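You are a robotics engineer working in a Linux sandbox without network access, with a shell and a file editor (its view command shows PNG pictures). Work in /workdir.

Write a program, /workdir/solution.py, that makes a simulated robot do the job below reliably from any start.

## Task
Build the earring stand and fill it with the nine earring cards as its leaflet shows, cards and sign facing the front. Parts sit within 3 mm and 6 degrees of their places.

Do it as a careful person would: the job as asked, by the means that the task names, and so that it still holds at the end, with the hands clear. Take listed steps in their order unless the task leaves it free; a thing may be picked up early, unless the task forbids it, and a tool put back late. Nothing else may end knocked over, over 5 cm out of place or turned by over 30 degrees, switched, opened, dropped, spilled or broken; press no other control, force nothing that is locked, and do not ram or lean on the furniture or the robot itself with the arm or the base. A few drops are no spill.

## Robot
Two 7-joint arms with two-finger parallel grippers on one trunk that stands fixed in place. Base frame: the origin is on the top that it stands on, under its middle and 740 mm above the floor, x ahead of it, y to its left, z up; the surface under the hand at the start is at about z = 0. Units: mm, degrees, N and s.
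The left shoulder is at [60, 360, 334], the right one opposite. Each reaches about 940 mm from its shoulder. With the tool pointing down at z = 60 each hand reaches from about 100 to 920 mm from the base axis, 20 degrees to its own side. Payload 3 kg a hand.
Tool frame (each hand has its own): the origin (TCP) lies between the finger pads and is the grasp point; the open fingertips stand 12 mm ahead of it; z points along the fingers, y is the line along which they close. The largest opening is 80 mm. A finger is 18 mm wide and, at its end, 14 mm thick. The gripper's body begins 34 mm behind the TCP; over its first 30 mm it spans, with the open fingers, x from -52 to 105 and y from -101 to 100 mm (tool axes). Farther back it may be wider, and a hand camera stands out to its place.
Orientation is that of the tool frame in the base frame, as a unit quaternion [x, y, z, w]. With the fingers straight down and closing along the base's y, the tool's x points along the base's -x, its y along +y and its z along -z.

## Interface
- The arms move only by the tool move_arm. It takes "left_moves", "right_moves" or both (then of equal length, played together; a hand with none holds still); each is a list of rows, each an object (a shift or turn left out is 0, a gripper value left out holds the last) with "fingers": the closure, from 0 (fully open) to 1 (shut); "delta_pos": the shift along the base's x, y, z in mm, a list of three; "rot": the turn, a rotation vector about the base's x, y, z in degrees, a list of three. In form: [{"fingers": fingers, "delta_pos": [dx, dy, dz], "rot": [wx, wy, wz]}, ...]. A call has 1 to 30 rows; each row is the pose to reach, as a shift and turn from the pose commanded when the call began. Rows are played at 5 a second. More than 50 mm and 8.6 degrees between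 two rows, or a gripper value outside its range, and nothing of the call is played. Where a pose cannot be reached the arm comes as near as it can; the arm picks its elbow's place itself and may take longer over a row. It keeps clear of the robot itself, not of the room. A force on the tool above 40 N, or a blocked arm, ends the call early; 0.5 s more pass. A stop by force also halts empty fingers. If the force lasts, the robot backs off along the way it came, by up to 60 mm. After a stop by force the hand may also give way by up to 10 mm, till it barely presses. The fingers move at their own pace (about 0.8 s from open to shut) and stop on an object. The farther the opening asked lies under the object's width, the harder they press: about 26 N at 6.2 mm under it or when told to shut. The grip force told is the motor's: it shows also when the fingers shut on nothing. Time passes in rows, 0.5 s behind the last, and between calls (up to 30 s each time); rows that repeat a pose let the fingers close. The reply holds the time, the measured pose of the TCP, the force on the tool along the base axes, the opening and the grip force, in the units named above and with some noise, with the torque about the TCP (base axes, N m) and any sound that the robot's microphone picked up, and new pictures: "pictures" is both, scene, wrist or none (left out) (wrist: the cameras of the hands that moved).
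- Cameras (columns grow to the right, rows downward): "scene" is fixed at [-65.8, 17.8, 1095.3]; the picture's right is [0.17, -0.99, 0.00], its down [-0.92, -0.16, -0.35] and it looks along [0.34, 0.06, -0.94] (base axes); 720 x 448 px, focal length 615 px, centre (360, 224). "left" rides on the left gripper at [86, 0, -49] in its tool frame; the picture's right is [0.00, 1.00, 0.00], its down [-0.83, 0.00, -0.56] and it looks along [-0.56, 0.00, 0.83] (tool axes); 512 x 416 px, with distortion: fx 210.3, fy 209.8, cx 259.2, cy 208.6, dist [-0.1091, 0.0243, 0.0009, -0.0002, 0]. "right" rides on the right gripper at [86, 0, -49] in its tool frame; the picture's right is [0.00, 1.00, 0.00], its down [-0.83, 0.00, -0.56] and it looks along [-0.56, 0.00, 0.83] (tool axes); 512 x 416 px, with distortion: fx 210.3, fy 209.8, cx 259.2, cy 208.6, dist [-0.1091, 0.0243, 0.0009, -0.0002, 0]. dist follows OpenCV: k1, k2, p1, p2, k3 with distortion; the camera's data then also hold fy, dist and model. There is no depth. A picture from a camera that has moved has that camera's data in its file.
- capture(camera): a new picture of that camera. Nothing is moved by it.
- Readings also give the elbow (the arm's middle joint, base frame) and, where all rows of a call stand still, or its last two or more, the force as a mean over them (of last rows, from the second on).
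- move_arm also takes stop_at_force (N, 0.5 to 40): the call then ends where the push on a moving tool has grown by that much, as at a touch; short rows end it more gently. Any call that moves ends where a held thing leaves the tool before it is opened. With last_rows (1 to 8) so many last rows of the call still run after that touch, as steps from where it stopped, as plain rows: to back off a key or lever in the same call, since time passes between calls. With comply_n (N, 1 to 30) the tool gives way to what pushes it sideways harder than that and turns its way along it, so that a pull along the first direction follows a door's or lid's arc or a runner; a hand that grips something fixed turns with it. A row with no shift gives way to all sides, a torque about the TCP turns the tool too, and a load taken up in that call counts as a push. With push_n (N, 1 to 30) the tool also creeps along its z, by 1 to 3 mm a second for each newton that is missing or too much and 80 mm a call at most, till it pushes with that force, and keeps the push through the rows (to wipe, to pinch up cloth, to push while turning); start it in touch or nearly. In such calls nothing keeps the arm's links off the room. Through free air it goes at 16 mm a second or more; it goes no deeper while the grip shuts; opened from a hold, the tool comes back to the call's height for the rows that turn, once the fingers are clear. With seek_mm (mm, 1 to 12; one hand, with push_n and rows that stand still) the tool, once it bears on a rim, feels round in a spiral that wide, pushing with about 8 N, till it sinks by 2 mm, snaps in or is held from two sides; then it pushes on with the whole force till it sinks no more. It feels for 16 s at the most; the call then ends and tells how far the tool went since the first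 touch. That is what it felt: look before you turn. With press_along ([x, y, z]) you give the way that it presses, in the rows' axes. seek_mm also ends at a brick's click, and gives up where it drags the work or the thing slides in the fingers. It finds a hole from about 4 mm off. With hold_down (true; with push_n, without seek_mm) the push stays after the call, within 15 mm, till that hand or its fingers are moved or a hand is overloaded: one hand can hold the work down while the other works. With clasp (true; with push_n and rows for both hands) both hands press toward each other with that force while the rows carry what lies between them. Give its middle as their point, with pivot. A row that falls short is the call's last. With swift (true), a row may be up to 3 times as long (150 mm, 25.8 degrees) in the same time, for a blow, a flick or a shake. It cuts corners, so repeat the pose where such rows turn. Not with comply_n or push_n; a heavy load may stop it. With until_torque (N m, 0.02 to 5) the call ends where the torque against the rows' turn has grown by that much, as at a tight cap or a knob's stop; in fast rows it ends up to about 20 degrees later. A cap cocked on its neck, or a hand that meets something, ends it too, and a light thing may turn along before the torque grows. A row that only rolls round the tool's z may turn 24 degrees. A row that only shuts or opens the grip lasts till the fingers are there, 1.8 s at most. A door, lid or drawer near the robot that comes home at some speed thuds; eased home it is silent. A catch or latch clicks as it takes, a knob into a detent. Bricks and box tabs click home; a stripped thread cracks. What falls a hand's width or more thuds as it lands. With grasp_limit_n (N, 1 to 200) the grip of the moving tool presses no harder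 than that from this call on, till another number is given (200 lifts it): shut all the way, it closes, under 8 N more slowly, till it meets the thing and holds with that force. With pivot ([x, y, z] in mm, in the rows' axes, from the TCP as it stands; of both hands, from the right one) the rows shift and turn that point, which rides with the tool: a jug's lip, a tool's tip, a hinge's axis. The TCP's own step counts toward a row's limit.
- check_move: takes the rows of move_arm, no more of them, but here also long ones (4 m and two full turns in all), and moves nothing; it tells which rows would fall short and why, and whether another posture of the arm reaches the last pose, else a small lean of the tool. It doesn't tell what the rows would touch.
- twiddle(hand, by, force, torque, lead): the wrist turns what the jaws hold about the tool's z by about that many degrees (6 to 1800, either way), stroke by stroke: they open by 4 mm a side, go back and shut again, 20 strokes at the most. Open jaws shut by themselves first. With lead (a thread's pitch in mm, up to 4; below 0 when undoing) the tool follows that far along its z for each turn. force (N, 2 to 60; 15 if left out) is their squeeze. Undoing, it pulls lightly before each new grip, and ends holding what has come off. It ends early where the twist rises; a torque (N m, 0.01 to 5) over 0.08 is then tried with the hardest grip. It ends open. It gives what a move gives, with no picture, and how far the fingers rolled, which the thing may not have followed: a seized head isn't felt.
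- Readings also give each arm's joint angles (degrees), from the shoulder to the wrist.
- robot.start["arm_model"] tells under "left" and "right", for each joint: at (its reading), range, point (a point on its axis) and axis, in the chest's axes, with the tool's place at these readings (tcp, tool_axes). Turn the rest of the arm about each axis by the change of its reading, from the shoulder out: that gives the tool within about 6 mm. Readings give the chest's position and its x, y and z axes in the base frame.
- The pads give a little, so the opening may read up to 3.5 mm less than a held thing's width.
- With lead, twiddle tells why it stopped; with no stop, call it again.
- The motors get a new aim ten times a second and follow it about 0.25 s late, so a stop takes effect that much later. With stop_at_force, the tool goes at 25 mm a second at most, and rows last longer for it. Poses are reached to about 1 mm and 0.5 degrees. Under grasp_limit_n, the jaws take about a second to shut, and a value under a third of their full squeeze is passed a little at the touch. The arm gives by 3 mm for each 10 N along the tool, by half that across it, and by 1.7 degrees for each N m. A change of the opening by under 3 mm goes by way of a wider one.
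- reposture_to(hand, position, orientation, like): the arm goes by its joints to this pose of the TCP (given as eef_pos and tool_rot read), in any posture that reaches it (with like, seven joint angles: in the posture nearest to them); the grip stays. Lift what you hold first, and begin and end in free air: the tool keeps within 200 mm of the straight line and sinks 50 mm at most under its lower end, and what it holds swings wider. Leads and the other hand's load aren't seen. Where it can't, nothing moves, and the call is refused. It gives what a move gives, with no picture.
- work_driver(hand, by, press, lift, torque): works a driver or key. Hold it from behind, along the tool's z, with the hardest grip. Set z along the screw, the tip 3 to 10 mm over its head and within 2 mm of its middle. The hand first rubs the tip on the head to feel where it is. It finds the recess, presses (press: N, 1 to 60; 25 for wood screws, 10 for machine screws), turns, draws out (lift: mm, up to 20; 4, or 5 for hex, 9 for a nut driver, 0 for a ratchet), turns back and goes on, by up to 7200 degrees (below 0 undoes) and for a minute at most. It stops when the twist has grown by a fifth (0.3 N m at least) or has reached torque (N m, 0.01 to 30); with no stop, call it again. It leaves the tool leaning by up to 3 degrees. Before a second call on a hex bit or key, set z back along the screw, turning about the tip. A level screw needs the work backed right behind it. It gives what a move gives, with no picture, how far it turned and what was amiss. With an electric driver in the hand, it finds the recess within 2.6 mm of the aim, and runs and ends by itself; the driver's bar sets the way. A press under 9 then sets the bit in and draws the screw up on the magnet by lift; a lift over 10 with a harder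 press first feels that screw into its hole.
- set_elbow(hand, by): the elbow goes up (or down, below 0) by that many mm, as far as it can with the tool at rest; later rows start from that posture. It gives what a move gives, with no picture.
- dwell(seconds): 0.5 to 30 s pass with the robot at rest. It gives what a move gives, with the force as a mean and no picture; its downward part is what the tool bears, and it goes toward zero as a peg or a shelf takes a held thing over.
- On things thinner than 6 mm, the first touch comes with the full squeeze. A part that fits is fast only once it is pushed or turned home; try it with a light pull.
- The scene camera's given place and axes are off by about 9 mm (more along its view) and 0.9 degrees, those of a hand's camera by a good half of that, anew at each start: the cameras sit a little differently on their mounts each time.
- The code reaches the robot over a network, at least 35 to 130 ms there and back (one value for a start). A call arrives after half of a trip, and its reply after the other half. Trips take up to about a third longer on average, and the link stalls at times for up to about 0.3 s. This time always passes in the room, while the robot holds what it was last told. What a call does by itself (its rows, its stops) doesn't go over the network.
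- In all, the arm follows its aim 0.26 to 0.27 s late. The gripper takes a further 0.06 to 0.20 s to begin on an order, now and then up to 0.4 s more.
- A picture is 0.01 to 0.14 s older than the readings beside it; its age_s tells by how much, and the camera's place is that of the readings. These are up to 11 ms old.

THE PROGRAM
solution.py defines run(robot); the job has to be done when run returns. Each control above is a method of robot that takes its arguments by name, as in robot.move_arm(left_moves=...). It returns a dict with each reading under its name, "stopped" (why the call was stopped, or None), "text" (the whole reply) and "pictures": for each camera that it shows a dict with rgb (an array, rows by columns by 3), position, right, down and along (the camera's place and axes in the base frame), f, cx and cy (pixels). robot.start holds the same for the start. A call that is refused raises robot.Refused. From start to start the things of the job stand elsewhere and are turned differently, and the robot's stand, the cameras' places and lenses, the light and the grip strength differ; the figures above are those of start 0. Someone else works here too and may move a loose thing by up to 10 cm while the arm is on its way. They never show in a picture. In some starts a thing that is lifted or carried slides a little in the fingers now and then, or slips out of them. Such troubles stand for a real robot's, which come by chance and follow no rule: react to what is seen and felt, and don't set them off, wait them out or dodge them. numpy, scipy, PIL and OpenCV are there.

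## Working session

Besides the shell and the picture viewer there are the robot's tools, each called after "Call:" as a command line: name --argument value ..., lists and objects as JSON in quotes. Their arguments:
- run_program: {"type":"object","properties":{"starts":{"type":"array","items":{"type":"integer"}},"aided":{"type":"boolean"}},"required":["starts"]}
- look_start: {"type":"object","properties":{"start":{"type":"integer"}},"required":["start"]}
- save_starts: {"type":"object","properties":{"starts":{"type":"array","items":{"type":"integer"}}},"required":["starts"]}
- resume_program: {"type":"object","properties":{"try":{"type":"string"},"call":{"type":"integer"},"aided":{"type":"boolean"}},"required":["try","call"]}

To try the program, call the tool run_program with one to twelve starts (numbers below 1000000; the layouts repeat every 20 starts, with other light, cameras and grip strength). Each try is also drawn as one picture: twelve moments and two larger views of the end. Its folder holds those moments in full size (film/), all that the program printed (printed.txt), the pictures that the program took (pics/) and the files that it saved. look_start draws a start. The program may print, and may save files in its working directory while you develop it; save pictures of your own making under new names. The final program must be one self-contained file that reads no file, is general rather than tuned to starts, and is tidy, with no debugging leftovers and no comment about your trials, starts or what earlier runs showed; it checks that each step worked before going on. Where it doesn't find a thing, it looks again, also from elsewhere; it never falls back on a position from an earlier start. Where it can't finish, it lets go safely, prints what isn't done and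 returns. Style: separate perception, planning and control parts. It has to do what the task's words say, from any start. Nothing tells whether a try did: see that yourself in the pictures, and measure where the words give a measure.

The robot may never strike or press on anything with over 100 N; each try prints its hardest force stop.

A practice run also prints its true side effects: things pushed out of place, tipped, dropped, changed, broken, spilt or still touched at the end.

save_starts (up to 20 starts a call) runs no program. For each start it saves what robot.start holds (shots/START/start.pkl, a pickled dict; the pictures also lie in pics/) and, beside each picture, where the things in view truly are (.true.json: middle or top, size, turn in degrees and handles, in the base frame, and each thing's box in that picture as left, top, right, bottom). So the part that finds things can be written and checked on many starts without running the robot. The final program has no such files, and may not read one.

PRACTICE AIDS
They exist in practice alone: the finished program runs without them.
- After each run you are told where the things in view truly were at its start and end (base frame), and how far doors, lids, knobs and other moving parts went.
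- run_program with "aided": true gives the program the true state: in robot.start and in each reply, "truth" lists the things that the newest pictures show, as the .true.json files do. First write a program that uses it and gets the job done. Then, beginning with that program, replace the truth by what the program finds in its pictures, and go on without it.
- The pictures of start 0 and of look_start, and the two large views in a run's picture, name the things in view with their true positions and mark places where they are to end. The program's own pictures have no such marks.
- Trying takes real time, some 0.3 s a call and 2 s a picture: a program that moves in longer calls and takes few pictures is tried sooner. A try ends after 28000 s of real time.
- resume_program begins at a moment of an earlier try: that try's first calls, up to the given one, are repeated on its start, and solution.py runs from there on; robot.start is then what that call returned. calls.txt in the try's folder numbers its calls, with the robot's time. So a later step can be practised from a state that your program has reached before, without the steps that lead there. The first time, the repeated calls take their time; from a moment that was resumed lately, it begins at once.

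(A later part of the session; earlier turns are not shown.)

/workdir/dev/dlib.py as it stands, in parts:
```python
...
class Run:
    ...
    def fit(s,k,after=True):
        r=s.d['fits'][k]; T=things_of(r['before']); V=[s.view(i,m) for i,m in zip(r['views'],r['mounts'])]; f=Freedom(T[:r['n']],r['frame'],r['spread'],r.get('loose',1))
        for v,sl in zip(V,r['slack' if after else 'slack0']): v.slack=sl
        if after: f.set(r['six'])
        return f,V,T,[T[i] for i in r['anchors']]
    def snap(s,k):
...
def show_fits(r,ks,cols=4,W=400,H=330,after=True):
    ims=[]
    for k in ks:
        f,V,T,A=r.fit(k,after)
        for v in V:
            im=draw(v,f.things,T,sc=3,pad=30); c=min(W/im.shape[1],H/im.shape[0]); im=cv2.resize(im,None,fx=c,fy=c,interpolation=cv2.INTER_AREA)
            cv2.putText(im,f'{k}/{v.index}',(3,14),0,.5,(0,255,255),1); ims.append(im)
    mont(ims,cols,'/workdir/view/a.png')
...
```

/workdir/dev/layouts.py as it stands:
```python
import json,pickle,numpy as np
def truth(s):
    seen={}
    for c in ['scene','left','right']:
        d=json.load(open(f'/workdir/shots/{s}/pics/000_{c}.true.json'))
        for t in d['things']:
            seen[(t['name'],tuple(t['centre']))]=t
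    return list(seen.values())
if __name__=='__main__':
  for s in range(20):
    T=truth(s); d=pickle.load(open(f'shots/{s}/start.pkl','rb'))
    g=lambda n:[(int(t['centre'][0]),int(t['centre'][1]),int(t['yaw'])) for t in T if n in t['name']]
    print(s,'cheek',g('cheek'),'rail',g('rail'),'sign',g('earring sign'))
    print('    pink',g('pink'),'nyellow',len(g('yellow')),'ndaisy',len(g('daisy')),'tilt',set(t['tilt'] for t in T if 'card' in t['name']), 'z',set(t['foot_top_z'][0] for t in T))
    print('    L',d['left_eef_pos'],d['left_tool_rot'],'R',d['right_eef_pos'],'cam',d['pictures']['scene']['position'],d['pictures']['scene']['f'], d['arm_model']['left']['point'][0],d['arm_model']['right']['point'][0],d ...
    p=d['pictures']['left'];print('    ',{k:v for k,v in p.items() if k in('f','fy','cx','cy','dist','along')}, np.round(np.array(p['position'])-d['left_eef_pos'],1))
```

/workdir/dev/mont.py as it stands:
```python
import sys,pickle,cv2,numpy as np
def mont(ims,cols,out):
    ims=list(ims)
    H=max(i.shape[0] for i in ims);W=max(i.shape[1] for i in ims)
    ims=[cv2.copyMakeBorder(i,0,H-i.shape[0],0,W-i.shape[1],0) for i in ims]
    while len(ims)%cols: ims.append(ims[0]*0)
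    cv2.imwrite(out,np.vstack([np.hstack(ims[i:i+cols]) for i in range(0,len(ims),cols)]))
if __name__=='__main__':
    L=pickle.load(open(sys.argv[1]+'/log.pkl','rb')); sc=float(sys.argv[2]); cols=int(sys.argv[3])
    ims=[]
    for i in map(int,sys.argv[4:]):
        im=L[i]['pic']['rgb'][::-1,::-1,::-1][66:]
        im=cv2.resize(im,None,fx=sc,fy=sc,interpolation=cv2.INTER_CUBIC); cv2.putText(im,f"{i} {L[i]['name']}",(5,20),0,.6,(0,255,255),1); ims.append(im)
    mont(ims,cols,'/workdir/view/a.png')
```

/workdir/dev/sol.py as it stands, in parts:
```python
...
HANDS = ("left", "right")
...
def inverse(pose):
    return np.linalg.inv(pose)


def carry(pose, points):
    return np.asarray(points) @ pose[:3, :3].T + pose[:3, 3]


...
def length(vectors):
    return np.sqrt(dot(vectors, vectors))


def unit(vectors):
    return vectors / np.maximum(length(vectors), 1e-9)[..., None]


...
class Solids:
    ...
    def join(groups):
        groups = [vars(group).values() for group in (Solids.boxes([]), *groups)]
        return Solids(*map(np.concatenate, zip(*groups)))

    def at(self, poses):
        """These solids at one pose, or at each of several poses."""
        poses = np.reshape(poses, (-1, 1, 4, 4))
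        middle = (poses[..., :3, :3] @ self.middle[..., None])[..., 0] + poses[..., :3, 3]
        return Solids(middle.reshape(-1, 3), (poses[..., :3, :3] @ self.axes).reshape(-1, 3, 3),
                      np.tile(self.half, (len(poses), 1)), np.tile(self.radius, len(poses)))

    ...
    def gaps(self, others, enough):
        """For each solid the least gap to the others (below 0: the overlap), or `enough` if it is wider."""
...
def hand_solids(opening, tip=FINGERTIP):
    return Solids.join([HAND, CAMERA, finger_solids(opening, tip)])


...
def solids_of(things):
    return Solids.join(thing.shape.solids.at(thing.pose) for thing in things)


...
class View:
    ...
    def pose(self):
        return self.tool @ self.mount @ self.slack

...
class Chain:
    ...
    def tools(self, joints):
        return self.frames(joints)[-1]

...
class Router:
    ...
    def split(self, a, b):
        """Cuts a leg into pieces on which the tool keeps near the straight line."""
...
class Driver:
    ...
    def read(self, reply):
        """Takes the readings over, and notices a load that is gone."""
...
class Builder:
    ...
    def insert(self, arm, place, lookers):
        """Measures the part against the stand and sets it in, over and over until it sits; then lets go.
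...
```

```bash
cd /workdir && cat > dev/t17.py <<'E'
from dlib import *
import re
for n in sys.argv[1:]:
    r=Run(n); txt=open(r.dir+'/dbg.txt').read()
    marks=[(int(m[2]),m[1]) for m in re.finditer(r'== (.*?) call (\d+)',txt)]
    short=lambda s:''.join(w[0] for w in s.split() if w not in('card','on','the','rail'))
    base=r.things[0]; hist={}
    for i,T in r.d['truth']:
        if i>=len(r.d['views']): continue
        call=r.d['views'][i]['call']; step=short(([m for c,m in marks if c<=call] or ['s'])[-1])
        for t in T:
            if 'earring card' in t['name']:
                p=carry(inverse(base.pose),np.array(t['centre']))
                for z,row,x in((155,'t',38.8),(121,'m',-8.2),(87,'b',-55.2)):
                    if abs(p[2]-z)<2 and abs(p[0]-x)<12 and abs(p[1])<70:
                        h=hist.setdefault('lmr'[1-round(p[1]/59)]+row,[])
                        v=(round(p[0]-x+1.6,1),t.get('tilt'))
                        if not h or abs(h[-1][1][0]-v[0])>1.2: h.append((step,v,i))
    print(n,'; '.join(k+':'+' '.join('%s#%d(%g,%s)'%(s,i,*v) for s,v,i in h) for k,h in hist.items()))
E
dev/py dev/t17.py 27_53 27_55 27_46 27_41 27_42 27_54 26_44; dev/py - <<'E'
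import sys; sys.path.insert(0,'dev')
from dlib import *
r=Run('27_53'); 
for t in r.d['truth'][-1][1]:
    if 'hoop' in t['name']: print(t)
E
```

```text
27_53 lt:lt#45(-1,2) mm#62(4,6); mt:mt#50(-2.1,6); rt:rt#55(-2.1,6); lm:lm#60(-2,6); rm:rm#70(-3.1,6); lb:lb#75(-3,6); mb:mb#80(-3.1,6); rb:rb#85(-3.1,6)
27_55 lt:lt#46(-2.9,6) rm#76(3.1,6); mt:mt#51(-1.8,3); mm:mm#69(-2.8,6); lm:lm#74(-2.9,6); rm:rm#79(-1.8,4); mb:mb#88(-2.8,6); lb:lb#97(-2.9,6); rb:rb#102(-2.8,6)
27_46 mt:mt#80(-1.7,4); lt:lt#90(-1.8,5) mm#97(4.2,6); lm:lm#95(-2.8,6); mm:mm#100(-2.8,6); rm:rm#105(-2.7,6); lb:lb#110(-2.8,6); mb:mb#115(-2.8,6); rb:rb#120(-2.7,6)
27_41 lt:lt#46(-0.7,2) mm#61(-2.7,6); mt:mt#51(-2.5,6); mm:mm#61(-2.5,6); rm:rm#66(-2.3,6); lm:lm#71(-2.7,6); lb:lb#76(-2.7,6); mb:mb#81(-2.5,6); rb:rb#86(-2.3,6)
27_42 mt:mt#65(-1.4,4); rt:rt#75(-0.5,2) rm#82(-2.5,6); lm:lm#80(-3.4,6); rm:rm#85(-2.5,6); mm:mm#90(-1.4,6); lt:mb#94(-2.4,6); mb:mb#99(-2.4,6); lb:lb#106(-2.4,6); rb:rb#115(-3.5,6)
27_54 lt:lt#43(-0.7,6); mt:mt#48(0.3,3) lm#71(-1.7,6); mm:mm#66(-0.7,6); lm:lm#71(-0.7,6); rm:rm#76(-1.8,6); mb:mb#85(-1.7,6); lb:lb#90(-1.7,6); rb:rb#99(-1.8,6)
26_44 lt:lt#45(-1.4,3) mt#54(-3.4,6); mt:mt#54(-3.3,6); lm:lm#66(-2.4,6); mm:mm#71(-2.3,6); rm:rm#76(-2.2,6); mb:mb#81(-2.3,6); rb:rb#86(-3.2,6); lb:lb#91(-2.4,6)
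{'name': 'yellow hoop earring card', 'centre': [370.0, -11.0, 155.0], 'size': [50.0, 5.0, 66.0], 'yaw': -90.0, 'tilt': 6, 'foot_top_z': [122.0, 188.0]}
{'name': 'yellow hoop earring card', 'centre': [364.0, -128.0, 155.0], 'size': [50.0, 5.0, 66.0], 'yaw': -90.0, 'tilt': 6, 'foot_top_z': [122.0, 188.0]}
```

```bash
cd /workdir && dev/py - <<'E'
import sys; sys.path.insert(0,'dev')
from dlib import *
for n,a,b in (('27_53',44,64),('27_55',68,78),('27_46',89,99)):
    r=Run(n); out=[]
    for i,T in r.d['truth']:
        if a<=i<=b:
            c=[(t['centre'][0],t.get('tilt')) for t in T if 'hoop' in t['name'] and abs(t['centre'][2]-155)<2 and t['centre'][1]>r.things[0].pose[1,3]+30]
            out.append('%d%s@%d:%s'%(i,r.d['views'][i]['hand'][0],r.d['views'][i]['call'],c[0] if c else '-'))
    print(n,*out)
E
awk '/== left card on the middle/,/== middle card on the middle/' runs/027_start53/dbg.txt | cut -c1-170; awk '/== left card on the middle/,/== right card on the middle/' runs/027_start55/dbg.txt | grep -v fit | cut -c1-170
```

```text
27_53 44l@228:- 45r@238:(366.0, 2) 46l@240:(366.0, 2) 47r@247:(366.0, 2) 48r@260:(366.0, 2) 49l@262:(366.0, 2) 50r@272:(366.0, 3) 51l@274:(366.0, 3) 52r@284:(366.0, 3) 53r@296:(366.0, 3) 54l@298:(366.0, 3) 55r@308:(366.0, 3) 56l@310:(366.0, 3) 57r@317:(366.0, 3) 58r@326:(366.0, 3) 59l@328:(366.0, 3) 60r@338:(366.0, 4) 61l@340:(366.0, 4) 62l@347:(371.0, 6) 63l@358:(371.0, 6) 64r@360:(371.0, 6)
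27_55 68r@408:(364.0, 6) 69l@418:(364.0, 6) 70r@420:(364.0, 6) 71l@430:(364.0, 6) 72l@441:(364.0, 6) 73r@443:(364.0, 6) 74l@453:(364.0, 5) 75r@455:(364.0, 5) 76l@465:(370.0, 6) 77l@487:(370.0, 6) 78r@489:(370.0, 6)
27_46 89l@531:- 90r@541:(363.0, 5) 91l@543:(363.0, 5) 92r@553:(363.0, 5) 93r@568:(363.0, 5) 94l@570:(363.0, 5) 95r@580:(363.0, 6) 96l@582:(363.0, 6) 97l@602:(369.0, 6) 98l@614:(369.0, 6) 99r@616:(369.0, 6)
== left card on the middle rail call 310 t 582 snap 24
 FETCH daisy card [201.46 218.9 5. ] right grasp [0. 0. 67.] [0. 0. -1.] w1.5 r0 cost 0.4 [56. 33. 19. 116. -19. 34. -21.] call 310 t 582 snap 25
 fit86 card block [57] [-0.48 0.6 0. 0. 0. 0.01] agree 0.95 doubt 0.69
 glide 319 r togo [-0.03 0.4 -0.1 ] off [0.03 -0.4 0.1 ] [-0.09 0.07 0.17] F [0.2, -0.2, 0.0] w 21.4
 glide 320 r togo [-0.33 -0. -0.2 ] off [0.33 0. 0.2 ] [-0.09 0.07 0.17] F [0.9, 0.3, 0.2] w 21.4
 grip 1.2 F [0.3, 0.2, -0.4] [0.01, -0.02, 0.03]
 DELIVER right cost 1.0 [18. -1. 36. 151. -6. 27. -31.] call 322 t 621 snap 26
 fit87 base [58, 59] [0.22 -0.18 -0. -0. -0. -0. ] agree 0.86 doubt 0.50
 fit88 rail [58, 59] [-0.11 0.18 0.03 -0.07 0.37 -0.09] agree 0.76 doubt 0.66
 fit89 daisy card [58, 59] [-0.29 -0.23 0.07 0.12 -0.02 0.05] agree 0.88 doubt 0.78
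 flips daisy card [58, 59] [0.04 0.06 0. 0. ]
 glide 329 r togo [-1.09 -0.19 0.26] off [1.09 0.19 -0.26] [0.25 -0.19 -0.11] F [0.0, -0.6, -0.6] w 1.2
 glide 330 r togo [-0.61 -0.39 0.09] off [0.61 0.39 -0.09] [0.17 0.02 -0.03] F [-0.7, 0.2, 0.3] w 1.2
 glide 331 r togo [-0.51 -0.39 -0.21] off [0.51 0.39 0.21] [0.17 0.02 -0.03] F [-0.1, -0.4, 0.8] w 1.2
 glide 332 r togo [0.26 -0.43 -0.22] off [-0.26 0.43 0.22] [-0.07 -0.11 0.1 ] F [0.4, 0.5, -0.4] w 1.2
 glide 333 r togo [-0.91 -0.03 -1.51] off [0.91 0.03 1.51] [0.16 0.23 0.19] F [-0.5, -0.3, 2.3] w 1.2
 LOWER True h -0.0
 fit90 daisy card [60, 61] [-0.09 -0.47 -0.29 0.98 -0.32 -0.56] agree 0.84 doubt 0.93
 holds [0.33 -0.47 -0.3 1.01 -4.82 -0.52]
 holds [0.33 -0.47 -0.3 1.01 -4.82 -0.52]
== middle card on the middle rail call 340 t 648 snap 27
== left card on the middle rail call 420 t 855 snap 39
 FETCH daisy card [223.11 657.09 5. ] left grasp [0. 24. 65.] [0. -0.87 -0.5 ] w1.5 r0 cost 0.6 [-72. 31. -2. 124. 22. 83. 9.] call 420 t 855 snap 40
 glide 432 l togo [0.23 0.57 0.1 ] off [-0.23 -0.57 -0.1 ] [0.11 0.01 -0.36] F [0.1, 0.0, -0.1] w 21.5
 glide 433 l togo [-0.4 0.49 -0.2 ] off [0.4 -0.49 0.2 ] [-0. -0.03 -0.25] F [0.2, -0.4, -0.4] w 21.5
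 grip 1.4 F [0.9, 0.3, -0.2] [0.01, -0.02, 0.0]
 DELIVER left cost 0.5 [-61. -2. 21. 160. 46. 75. 13.] call 435 t 887 snap 41
 flips daisy card [72, 73] [0.1 0.06 0. 0. ]
 glide 444 l togo [0.52 -0.94 -0.05] off [-0.52 0.94 0.05] [0.07 0.1 0.04] F [0.3, -0.2, 0.1] w 1.4
 glide 445 l togo [-0.12 0.16 1.28] off [0.12 -0.16 -1.28] [0.26 0.22 0.06] F [-0.5, 0.0, -0.3] w 1.4
 glide 446 l togo [-0.21 -0.24 -0.32] off [0.21 0.24 0.32] [0.26 0.22 0.06] F [0.4, 0.2, 0.8] w 1.4
 glide 447 l togo [-0.54 -0.15 -0.29] off [0.54 0.15 0.29] [0.27 0.08 0.22] F [0.1, -0.3, 0.3] w 1.4
 glide 448 l TOUCH togo [-0.25 0.55 -1.47] off [0.01 -0.39 -0.04] [0. 0. 0.] F [0.3, 0.3, 0.8] w 1.4
 LOWER True h -0.1
 holds [0.24 -0.05 0.7 0.21 -6.04 0.51]
 holds [0.24 -0.05 0.7 0.21 -6.04 0.51]
== right card on the middle rail call 455 t 914 snap 42
```

```bash
cd /workdir && dev/py - <<'E'
import sys; sys.path.insert(0,'dev')
from dlib import *
f=lambda v:' '.join('%d'%x for x in v)
for n,sn,a,b in (('27_53',27,334,347),('27_55',42,449,465),('27_46',None,576,602)):
    r=Run(n)
    if sn is None: sn=next(i for i,s in enumerate(r.d['snaps']) if s['place']=='middle card on the middle rail')
    sc,places,p=r.snap(sn); card=next(q.part for q in places if q.name=='left card on the top rail'); S=solids_of([card])
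    print(n); w={h:sc.arms[h].opening for h in HANDS}; print(w)
    for c in r.d['calls'][a-1:b]:
        if c['k']=='move_arm':
            h=[h for h in HANDS if h+'_moves' in c['kw']][0]; row=c['kw'][h+'_moves'][-1]
            if 'fingers' in row: w[h]=80*(1-row['fingers'])
        elif c['k']=='reposture_to' and 'after' in c: h=c['kw']['hand']
        else: continue
        ch=sc.arms[h].chain; J=np.linspace(c['before'][h],c['after'][h],200); T=ch.tools(J)
        g=hand_solids(w[h]).at(T).gaps(S,60).reshape(200,-1); k=np.unravel_index(g.argmin(),g.shape)
        if g.min()<60: print(c['n'],c['k'],h,'w%d'%w[h],'gap %.1f'%g.min(),*k,T[k[0],:3,3],f(c['before'][h]),'>',f(c['after'][h]))
E
```

```text
27_53
{'left': 79.8, 'right': 27.5}
334 move_arm right w27 gap 3.9 199 0 [317.92 -10.93 154.25] 29 -1 24 151 -5 27 -31 > 29 -1 24 151 -5 27 -31
335 move_arm right w27 gap 3.9 0 0 [317.92 -10.93 154.25] 29 -1 24 151 -5 27 -31 > 29 -1 24 150 -1 29 -34
336 move_arm right w27 gap 0.7 107 11 [324.73  -9.79 174.23] 29 -1 24 150 -1 29 -34 > 29 -3 23 146 5 38 -42
341 reposture_to right w27 gap -0.8 11 9 [340.2  -10.47 200.75] 29 -3 23 146 5 38 -42 > 14 -24 11 120 2 74 -36
27_55
{'left': 41.4, 'right': 80.0}
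449 move_arm left w41 gap 5.1 0 10 [317.37 412.76 153.17] -35 -2 -5 159 45 74 14 > -35 -2 -5 159 45 74 14
450 move_arm left w41 gap 1.6 199 10 [319.72 412.51 161.32] -35 -2 -5 159 45 74 14 > -34 -3 -5 159 44 76 16
451 move_arm left w41 gap -0.6 199 9 [325.7  413.45 181.91] -34 -3 -5 159 44 76 16 > -34 -5 -4 157 41 79 24
459 move_arm left w21 gap 3.5 0 10 [325.84 413.75 181.69] -34 -5 -4 157 41 79 24 > -34 -5 -4 157 41 79 24
460 reposture_to left w21 gap 0.8 9 9 [335.57 423.94 193.57] -34 -5 -4 157 41 79 24 > -30 -17 -38 123 57 112 16
27_46
{'left': 80.2, 'right': 27.1}
576 move_arm right w27 gap 4.4 0 11 [314.94  82.56 155.3 ] 51 9 9 136 -9 31 -23 > 51 9 9 136 -9 31 -23
577 move_arm right w27 gap 3.8 31 11 [315.43  82.5  156.29] 51 9 9 136 -9 31 -23 > 50 9 9 135 -6 34 -27
578 move_arm right w27 gap -1.1 93 11 [321.7   82.81 171.81] 50 9 9 135 -6 34 -27 > 47 8 10 132 1 41 -34
583 reposture_to left w80 gap 51.7 0 9 [321.29 175.41 121.54] -87 55 80 167 111 14 -56 > -107 58 92 172 117 25 -56
584 reposture_to left w80 gap 56.3 5 6 [380.2  200.08 213.06] -107 58 92 172 117 25 -56 > -95 69 109 135 120 56 -132
589 reposture_to right w27 gap -2.9 9 9 [337.32  80.57 198.17] 47 8 10 132 1 41 -34 > 23 -18 5 113 1 75 -32
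```

```bash
cd /workdir && awk '/== middle card on the bottom/,/== (left|right) (card|post)/' runs/027_start45/dbg.txt | grep -v "fit.* base\|flips\|glide [0-9]* . togo" | cut -c1-150 | head -64
```

```text
== middle card on the bottom rail call 430 t 798 snap 36
 FETCH daisy card [282.5 266.96 5. ] right grasp [0. 0. 62.] [0. 0. -1.] w1.5 r0 cost 0.6 [42. 47. 32. 98. -33. 45. -3.] call 430 t 798 snap 37
 fit108 card block [73] [0.48 0.72 -0. 0. -0. -0.23] agree 0.88 doubt 0.74
 grip 1.6 F [0.4, -0.1, 0.5] [0.0, 0.0, -0.01]
 DELIVER right cost 2.2 [52. -4. 1. 166. -21. 15. -17.] call 443 t 836 snap 38
 fit110 rail [74, 75] [0.21 0.37 -0. 0.21 -0.07 0.04] agree 0.91 doubt 1.08
 fit111 daisy card [74, 75] [-0.85 -0.09 0.34 0.07 -0.21 0.29] agree 0.91 doubt 0.99
 glide 457 r TOUCH togo [0.88 0.32 -5.72] off [-0.18 0.29 0.01] [-0. 0. 0.] F [0.2, 0.3, 1.4] w 1.1
 meanF r [-0.27 0.01 2.92]
 FEEL [-0. 0. 0.]
 LOWER False h 4.0
 fit113 rail [76, 77] [-0.53 -0.42 0.05 -0.1 -0.17 -0.04] agree 0.92 doubt 1.07
 fit114 daisy card [76, 77] [-0.31 0.14 0.36 -0.34 -0.04 0.22] agree 0.90 doubt 0.95
 glide 467 r TOUCH togo [-0.26 -0.32 -0.83] off [0.36 0.32 0.04] [0. 0. 0.] F [-0.2, -0.2, 0.5] w 1.1
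 meanF r [-0.03 -1.38 2.4 ]
 FEEL [-0.02 -1. 0. ]
 glide 477 r TOUCH togo [0.66 -0.4 -5.25] off [-0.03 0.95 0.1 ] [0. -0. 0.] F [0.4, -1.0, 0.5] w 1.1
 meanF r [0.2 0.34 2.7 ]
 FEEL [0. 0. 0.]
 LOWER False h 4.2
 fit116 rail [78, 79] [-0.1 -0.21 -0.01 0.02 0.1 0.01] agree 0.90 doubt 1.07
 fit117 daisy card [78, 79] [-0.47 -0.04 0.43 0.05 -0.09 0.04] agree 0.91 doubt 0.93
 glide 490 r TOUCH togo [0.67 0.3 -4.62] off [-0.11 0.2 0.01] [0. 0. 0.] F [-0.2, 0.4, 1.0] w 1.1
 meanF r [-0.36 0.42 2.62]
 FEEL [-0.65 0.76 0. ]
 glide 495 r TOUCH togo [0.62 0.03 -4.82] off [-0.09 0.44 0.03] [0. 0. 0.] F [-0.6, 0.7, 0.2] w 1.1
 meanF r [-0.24 -0.03 3.03]
 FEEL [-0. -0. 0.]
 LOWER False h 3.3
 fit119 rail [80, 81] [-0.04 -0.19 0.11 0.03 0.01 0.04] agree 0.92 doubt 1.08
 fit120 daisy card [80, 81] [-0.31 -0.07 0.47 0.04 -0.05 -0.04] agree 0.91 doubt 0.92
 glide 505 r TOUCH togo [0.87 0.1 -6.13] off [-0.12 -0.1 -0.01] [-0. -0. 0.] F [0.4, -0.2, 0.8] w 1.1
 meanF r [-0.36 -0.1 2.88]
 FEEL [-0. -0. 0.]
 LOWER False h 15.3
 fit122 rail [82, 83] [0.03 0.18 -0.1 -0.01 0.05 0.03] agree 0.92 doubt 1.06
 fit123 daisy card [82, 83] [0.01 0.03 0.47 -0.11 0.04 -0.03] agree 0.92 doubt 0.88
 glide 518 r TOUCH togo [0.4 0.68 -3.88] off [0.08 -0.26 -0.02] [0. -0. 0.] F [0.4, -0.3, 0.9] w 1.1
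 meanF r [0.46 0.15 2.35]
 FEEL [0. 0. 0.]
 LOWER False h 2.3
 fit125 rail [84, 85] [0.01 0.03 -0.02 0.12 -0.06 0.03] agree 0.90 doubt 1.07
 fit126 daisy card [84, 85] [-0.15 -0.04 0.39 0.09 -0.02 -0.01] agree 0.92 doubt 0.89
 glide 529 r TOUCH togo [0.5 -2.09 -0.68] off [-0.5 -0. 0.68] [-0. -0. 0.] F [0.2, 0.1, 0.0] w 1.1
 meanF r [0.28 0.9 1.49]
 FEEL [0.3 0.95 0. ]
 glide 538 r TOUCH togo [0.22 -0.22 -3.6 ] off [0.21 0.59 0.09] [0. -0. 0.] F [0.8, 0.4, 0.0] w 1.1
 meanF r [0.31 0.33 2.52]
 FEEL [0. 0. 0.]
 LOWER False h 2.8
TROUBLE in deliver the middle card on the bottom rail does not go in snap 39
 DELIVER right cost 1.9 [53. -5. -1. 166. -22. 16. -17.] call 542 t 985 snap 40
 fit128 rail [86, 87] [-0.1 -0.1 -0.09 0.12 0.03 -0. ] agree 0.93 doubt 1.10
 fit129 daisy card [86, 87] [-0.07 0.06 0.32 -0.06 -0.06 0.06] agree 0.92 doubt 0.89
 glide 556 r TOUCH togo [0.25 -0.05 -3.07] off [0.12 0.37 0.06] [0. 0. 0.] F [0.0, 0.0, -0.1] w 1.1
 meanF r [0.57 0.22 2.53]
 FEEL [0.93 0.36 0. ]
 glide 561 r TOUCH togo [0. 0. -3.17] off [0.33 0.28 0.06] [0. -0. -0.] F [0.3, 0.1, -0.2] w 1.1
 meanF r [-0.04 -0.06 2.66]
 FEEL [-0. -0. 0.]
 LOWER False h 1.6
 fit131 rail [88, 89] [-0.06 -0.07 0.02 0.08 0.09 0.02] agree 0.91 doubt 1.16
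 fit132 daisy card [88, 89] [-0.1 -0. 0.21 0.06 -0.06 0.02] agree 0.92 doubt 0.89
 glide 574 r TOUCH togo [0.11 -0.52 -3.27] off [0.27 0.85 0.13] [0. 0. -0.] F [0.8, 0.5, 0.6] w 1.1
```

```bash
cd /workdir && awk '/== bottom rail/,/== (middle|top) rail/' runs/027_start46/dbg.txt | grep -v "fit.* base\|flips\|unlike\|REFUSED" | cut -c1-150 | head -48
```

```text
== bottom rail call 124 t 229 snap 6
 FETCH rail [267.38 -341.97 0. ] left grasp [0. 0. 17.5] [0. 0. -1.] w18 r0 cost 1.1 [46. 67. 39. 74. -45. 54. -95.] call 124 t 229 snap 7
 fit57 rail [27] [-0.29 1.35 0. -0. -0. 0.05] agree 0.83 doubt 0.74
 glide 135 l togo [0.29 -0.42 -1.2 ] off [-0.29 0.42 1.2 ] [0.22 -0.13 -0.06] F [-0.2, 0.0, 0.1] w 31.5
 glide 136 l togo [0.39 0.68 1.1 ] off [-0.39 -0.68 -1.1 ] [0.21 -0.25 -0.06] F [-0.9, 0.5, -0.7] w 31.5
 grip 17.7 F [-0.1, -1.0, 0.2] [0.0, -0.05, -0.02]
STOPPED 138 move_arm stopped in row 13 (left hand): the held thing left the tool; the commanded pose is now the measured one
TROUBLE in fetch the rail slipped out of the fingers snap 8
NOTE find_fallen rail [268.74 -342.25 10.14] call 138 t 275 snap 9
 fit58 rail [28, 29, 30, 31] [0. 0. 0. 0. 0. 0.] agree 0.52 doubt 1.08
 fit59 rail [28, 29, 30, 31] [-0.27 -0.43 -12.57 -15.5 0.23 -0.73] agree 0.66 doubt 7.35
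 fit60 rail [28, 29, 30, 31] [-0.31 0.42 -3.73 -0.63 3.65 0.61] agree 0.57 doubt 0.97
 fit61 rail [32, 33, 34, 28, 29, 30, 31] [0. 0. 0. 0. 0. 0.] agree 0.36 doubt 1.35
 fit62 rail [35, 36, 37, 28, 29, 30, 31] [-0.44 0.06 -0.41 -0.47 0.25 0.05] agree 0.59 doubt 0.69
NOTE found rail [242.2 -349. 9.7] x [0.26 0.97 -0. ] z [0. 0. 1.] call 190 t 363 snap 10
NOTE not seated [-32.38 -378.59 -44.76 -0.02 0.03 75.12]
 FETCH rail [242.23 -349.05 0.24] left grasp [0. -20. 17.5] [0. 0. -1.] w18 r0 cost 1.8 [39. 80. 60. 68. -68. 67. -95.] call 190 t 363 snap 11
 fit63 rail [38] [-0.47 1.01 0. -0. -0. -0.08] agree 0.61 doubt 0.97
 glide 197 l togo [0.59 -0.89 -0.16] off [-0.59 0.89 0.16] [0.06 0.22 -0.07] F [-0.3, -1.3, 0.8] w 31.9
 glide 198 l togo [0.08 -0.2 -0.46] off [-0.08 0.2 0.46] [0.05 0.11 -0.07] F [0.6, 0.7, -0.5] w 31.9
 grip 17.7 F [-0.2, 1.0, 0.4] [0.02, -0.01, 0.02]
STOPPED 200 move_arm stopped in row 12 (left hand): the held thing left the tool; the commanded pose is now the measured one
TROUBLE in fetch the rail slipped out of the fingers snap 12
NOTE find_fallen rail [242.01 -348.64 9.51] call 200 t 389 snap 13
 fit64 rail [39, 40, 41, 42] [2.39 -7.76 -0.38 0.1 0.05 -4.92] agree 0.64 doubt 0.95
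 fit65 rail [39, 40, 41, 42] [-0.89 -3.2 -12.13 -15.27 0.47 -1.58] agree 0.75 doubt 8.37
 fit66 rail [39, 40, 41, 42] [-2.3 -0.04 0.2 3.03 -0.15 -0.22] agree 0.62 doubt 1.13
 fit67 rail [43, 44, 45, 39, 40, 41, 42] [0. 0. 0. 0. 0. 0.] agree 0.39 doubt 1.29
 fit68 rail [46, 47, 48, 39, 40, 41, 42] [0.04 -0.06 0.2 -0.17 0. -0.02] agree 0.64 doubt 0.67
NOTE found rail [244.4 -356.5 9.3] x [0.34 0.94 -0. ] z [0. 0. 1.] call 252 t 479 snap 14
NOTE not seated [-30.18 -386.01 -45.17 -0.04 0.1 70.04]
 FETCH rail [244.43 -356.48 -0.17] left grasp [0. -20. 17.5] [0. -0.14 -0.99] w18 r0 cost 2.0 [46. 72. 46. 71. -62. 57. -97.] call 252 t 479 snap 15
 fit69 rail [49] [-0.17 0.71 -0. -0. -0. -0.05] agree 0.64 doubt 0.92
 glide 259 l togo [-0.2 0.37 0.13] off [0.2 -0.37 -0.13] [-0.12 -0.05 -0.17] F [0.1, 0.2, 0.6] w 31.5
 glide 260 l togo [0.26 0.19 -0.37] off [-0.26 -0.19 0.37] [-0.12 -0.05 -0.17] F [0.5, -0.8, 0.0] w 31.5
 grip 17.8 F [-0.2, 0.3, -0.5] [0.01, 0.0, 0.01]
 DELIVER left cost 0.4 [55. 11. 0. 155. -13. 22. -23.] call 262 t 508 snap 16
STOPPED 263 reposture_to stopped (left hand): the held thing left the tool; the commanded pose is now the measured one
TROUBLE in deliver the rail slipped out of the fingers snap 17
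NOTE find_fallen rail [298.94 -323.82 36.43] call 263 t 509 snap 18
 fit70 rail [50, 51, 52, 53] [0. 0. 0. 0. 0. 0.] agree 0.20 doubt 1.60
 fit71 rail [50, 51, 52, 53] [0. 0. 0. 0. 0. 0.] agree 0.54 doubt 4.51
 fit72 rail [50, 51, 52, 53] [0.03 0.07 -0.52 1.35 1.54 0.2 ] agree 0.75 doubt 0.98
 fit73 rail [54, 55, 56, 50, 51, 52, 53] [-0.01 0.22 0.35 0.55 -0.31 -0. ] agree 0.74 doubt 0.73
NOTE found rail [248.3 -347.2 9.5] x [-0.4 -0.92 0. ] z [0. 0. 1.] call 301 t 581 snap 19
NOTE not seated [-26.31 -376.78 -44.96 -0.08 0.08 66.24]
 FETCH rail [248.3 -347.25 0.04] left grasp [0. 0. 17.5] [0. 0.14 -0.99] w18 r0 cost 1.9 [43. 69. 46. 78. -64. 55. -97.] call 301 t 581 snap 20
 fit74 rail [57] [-19.61 9.47 0. -0. -0. 0.04] agree 0.84 doubt 0.74
```

```bash
cd /workdir && dev/py - <<'E'
import sys; sys.path.insert(0,'dev')
from dlib import *
r=Run('27_45'); show_fits(r,[111,132],cols=4,W=330,H=260); a=cv2.imread('view/a.png')
for k in (111,132):
    f,V,T,A=r.fit(k); print([unit(v.pose[:3,3]-f.things[0].middle) for v in V],[length(v.pose[:3,3]-f.things[0].middle) for v in V],f.things[0].middle)
    print([t for t in dict(r.d['truth'])[V[0].index] if 'daisy' in t['name'] and length(np.array(t['centre'])-f.things[0].middle)<15])
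r=Run('27_46'); show_fits(r,[62,63],cols=4,W=330,H=260); b=cv2.imread('view/a.png')
mont([a,b],1,'view/a.png')
E
```

```text
[array([-0.07, -0.73,  0.68]), array([-0.35,  0.63,  0.69])] [np.float64(118.41675319857656), np.float64(212.5466893863707)] [267.88 -69.71 115.79]
[{'name': 'daisy earring card', 'centre': [267.0, -70.0, 112.0], 'size': [50.0, 5.0, 66.0], 'yaw': -90.0, 'tilt': 7, 'foot_top_z': [78.0, 145.0]}]
[array([-0.06, -0.72,  0.69]), array([-0.35,  0.63,  0.69])] [np.float64(121.53464307880174), np.float64(213.28495072572855)] [267.29 -69.66 115.43]
[{'name': 'daisy earring card', 'centre': [266.0, -71.0, 114.0], 'size': [50.0, 5.0, 66.0], 'yaw': -89.0, 'tilt': 7, 'foot_top_z': [81.0, 147.0]}]
```

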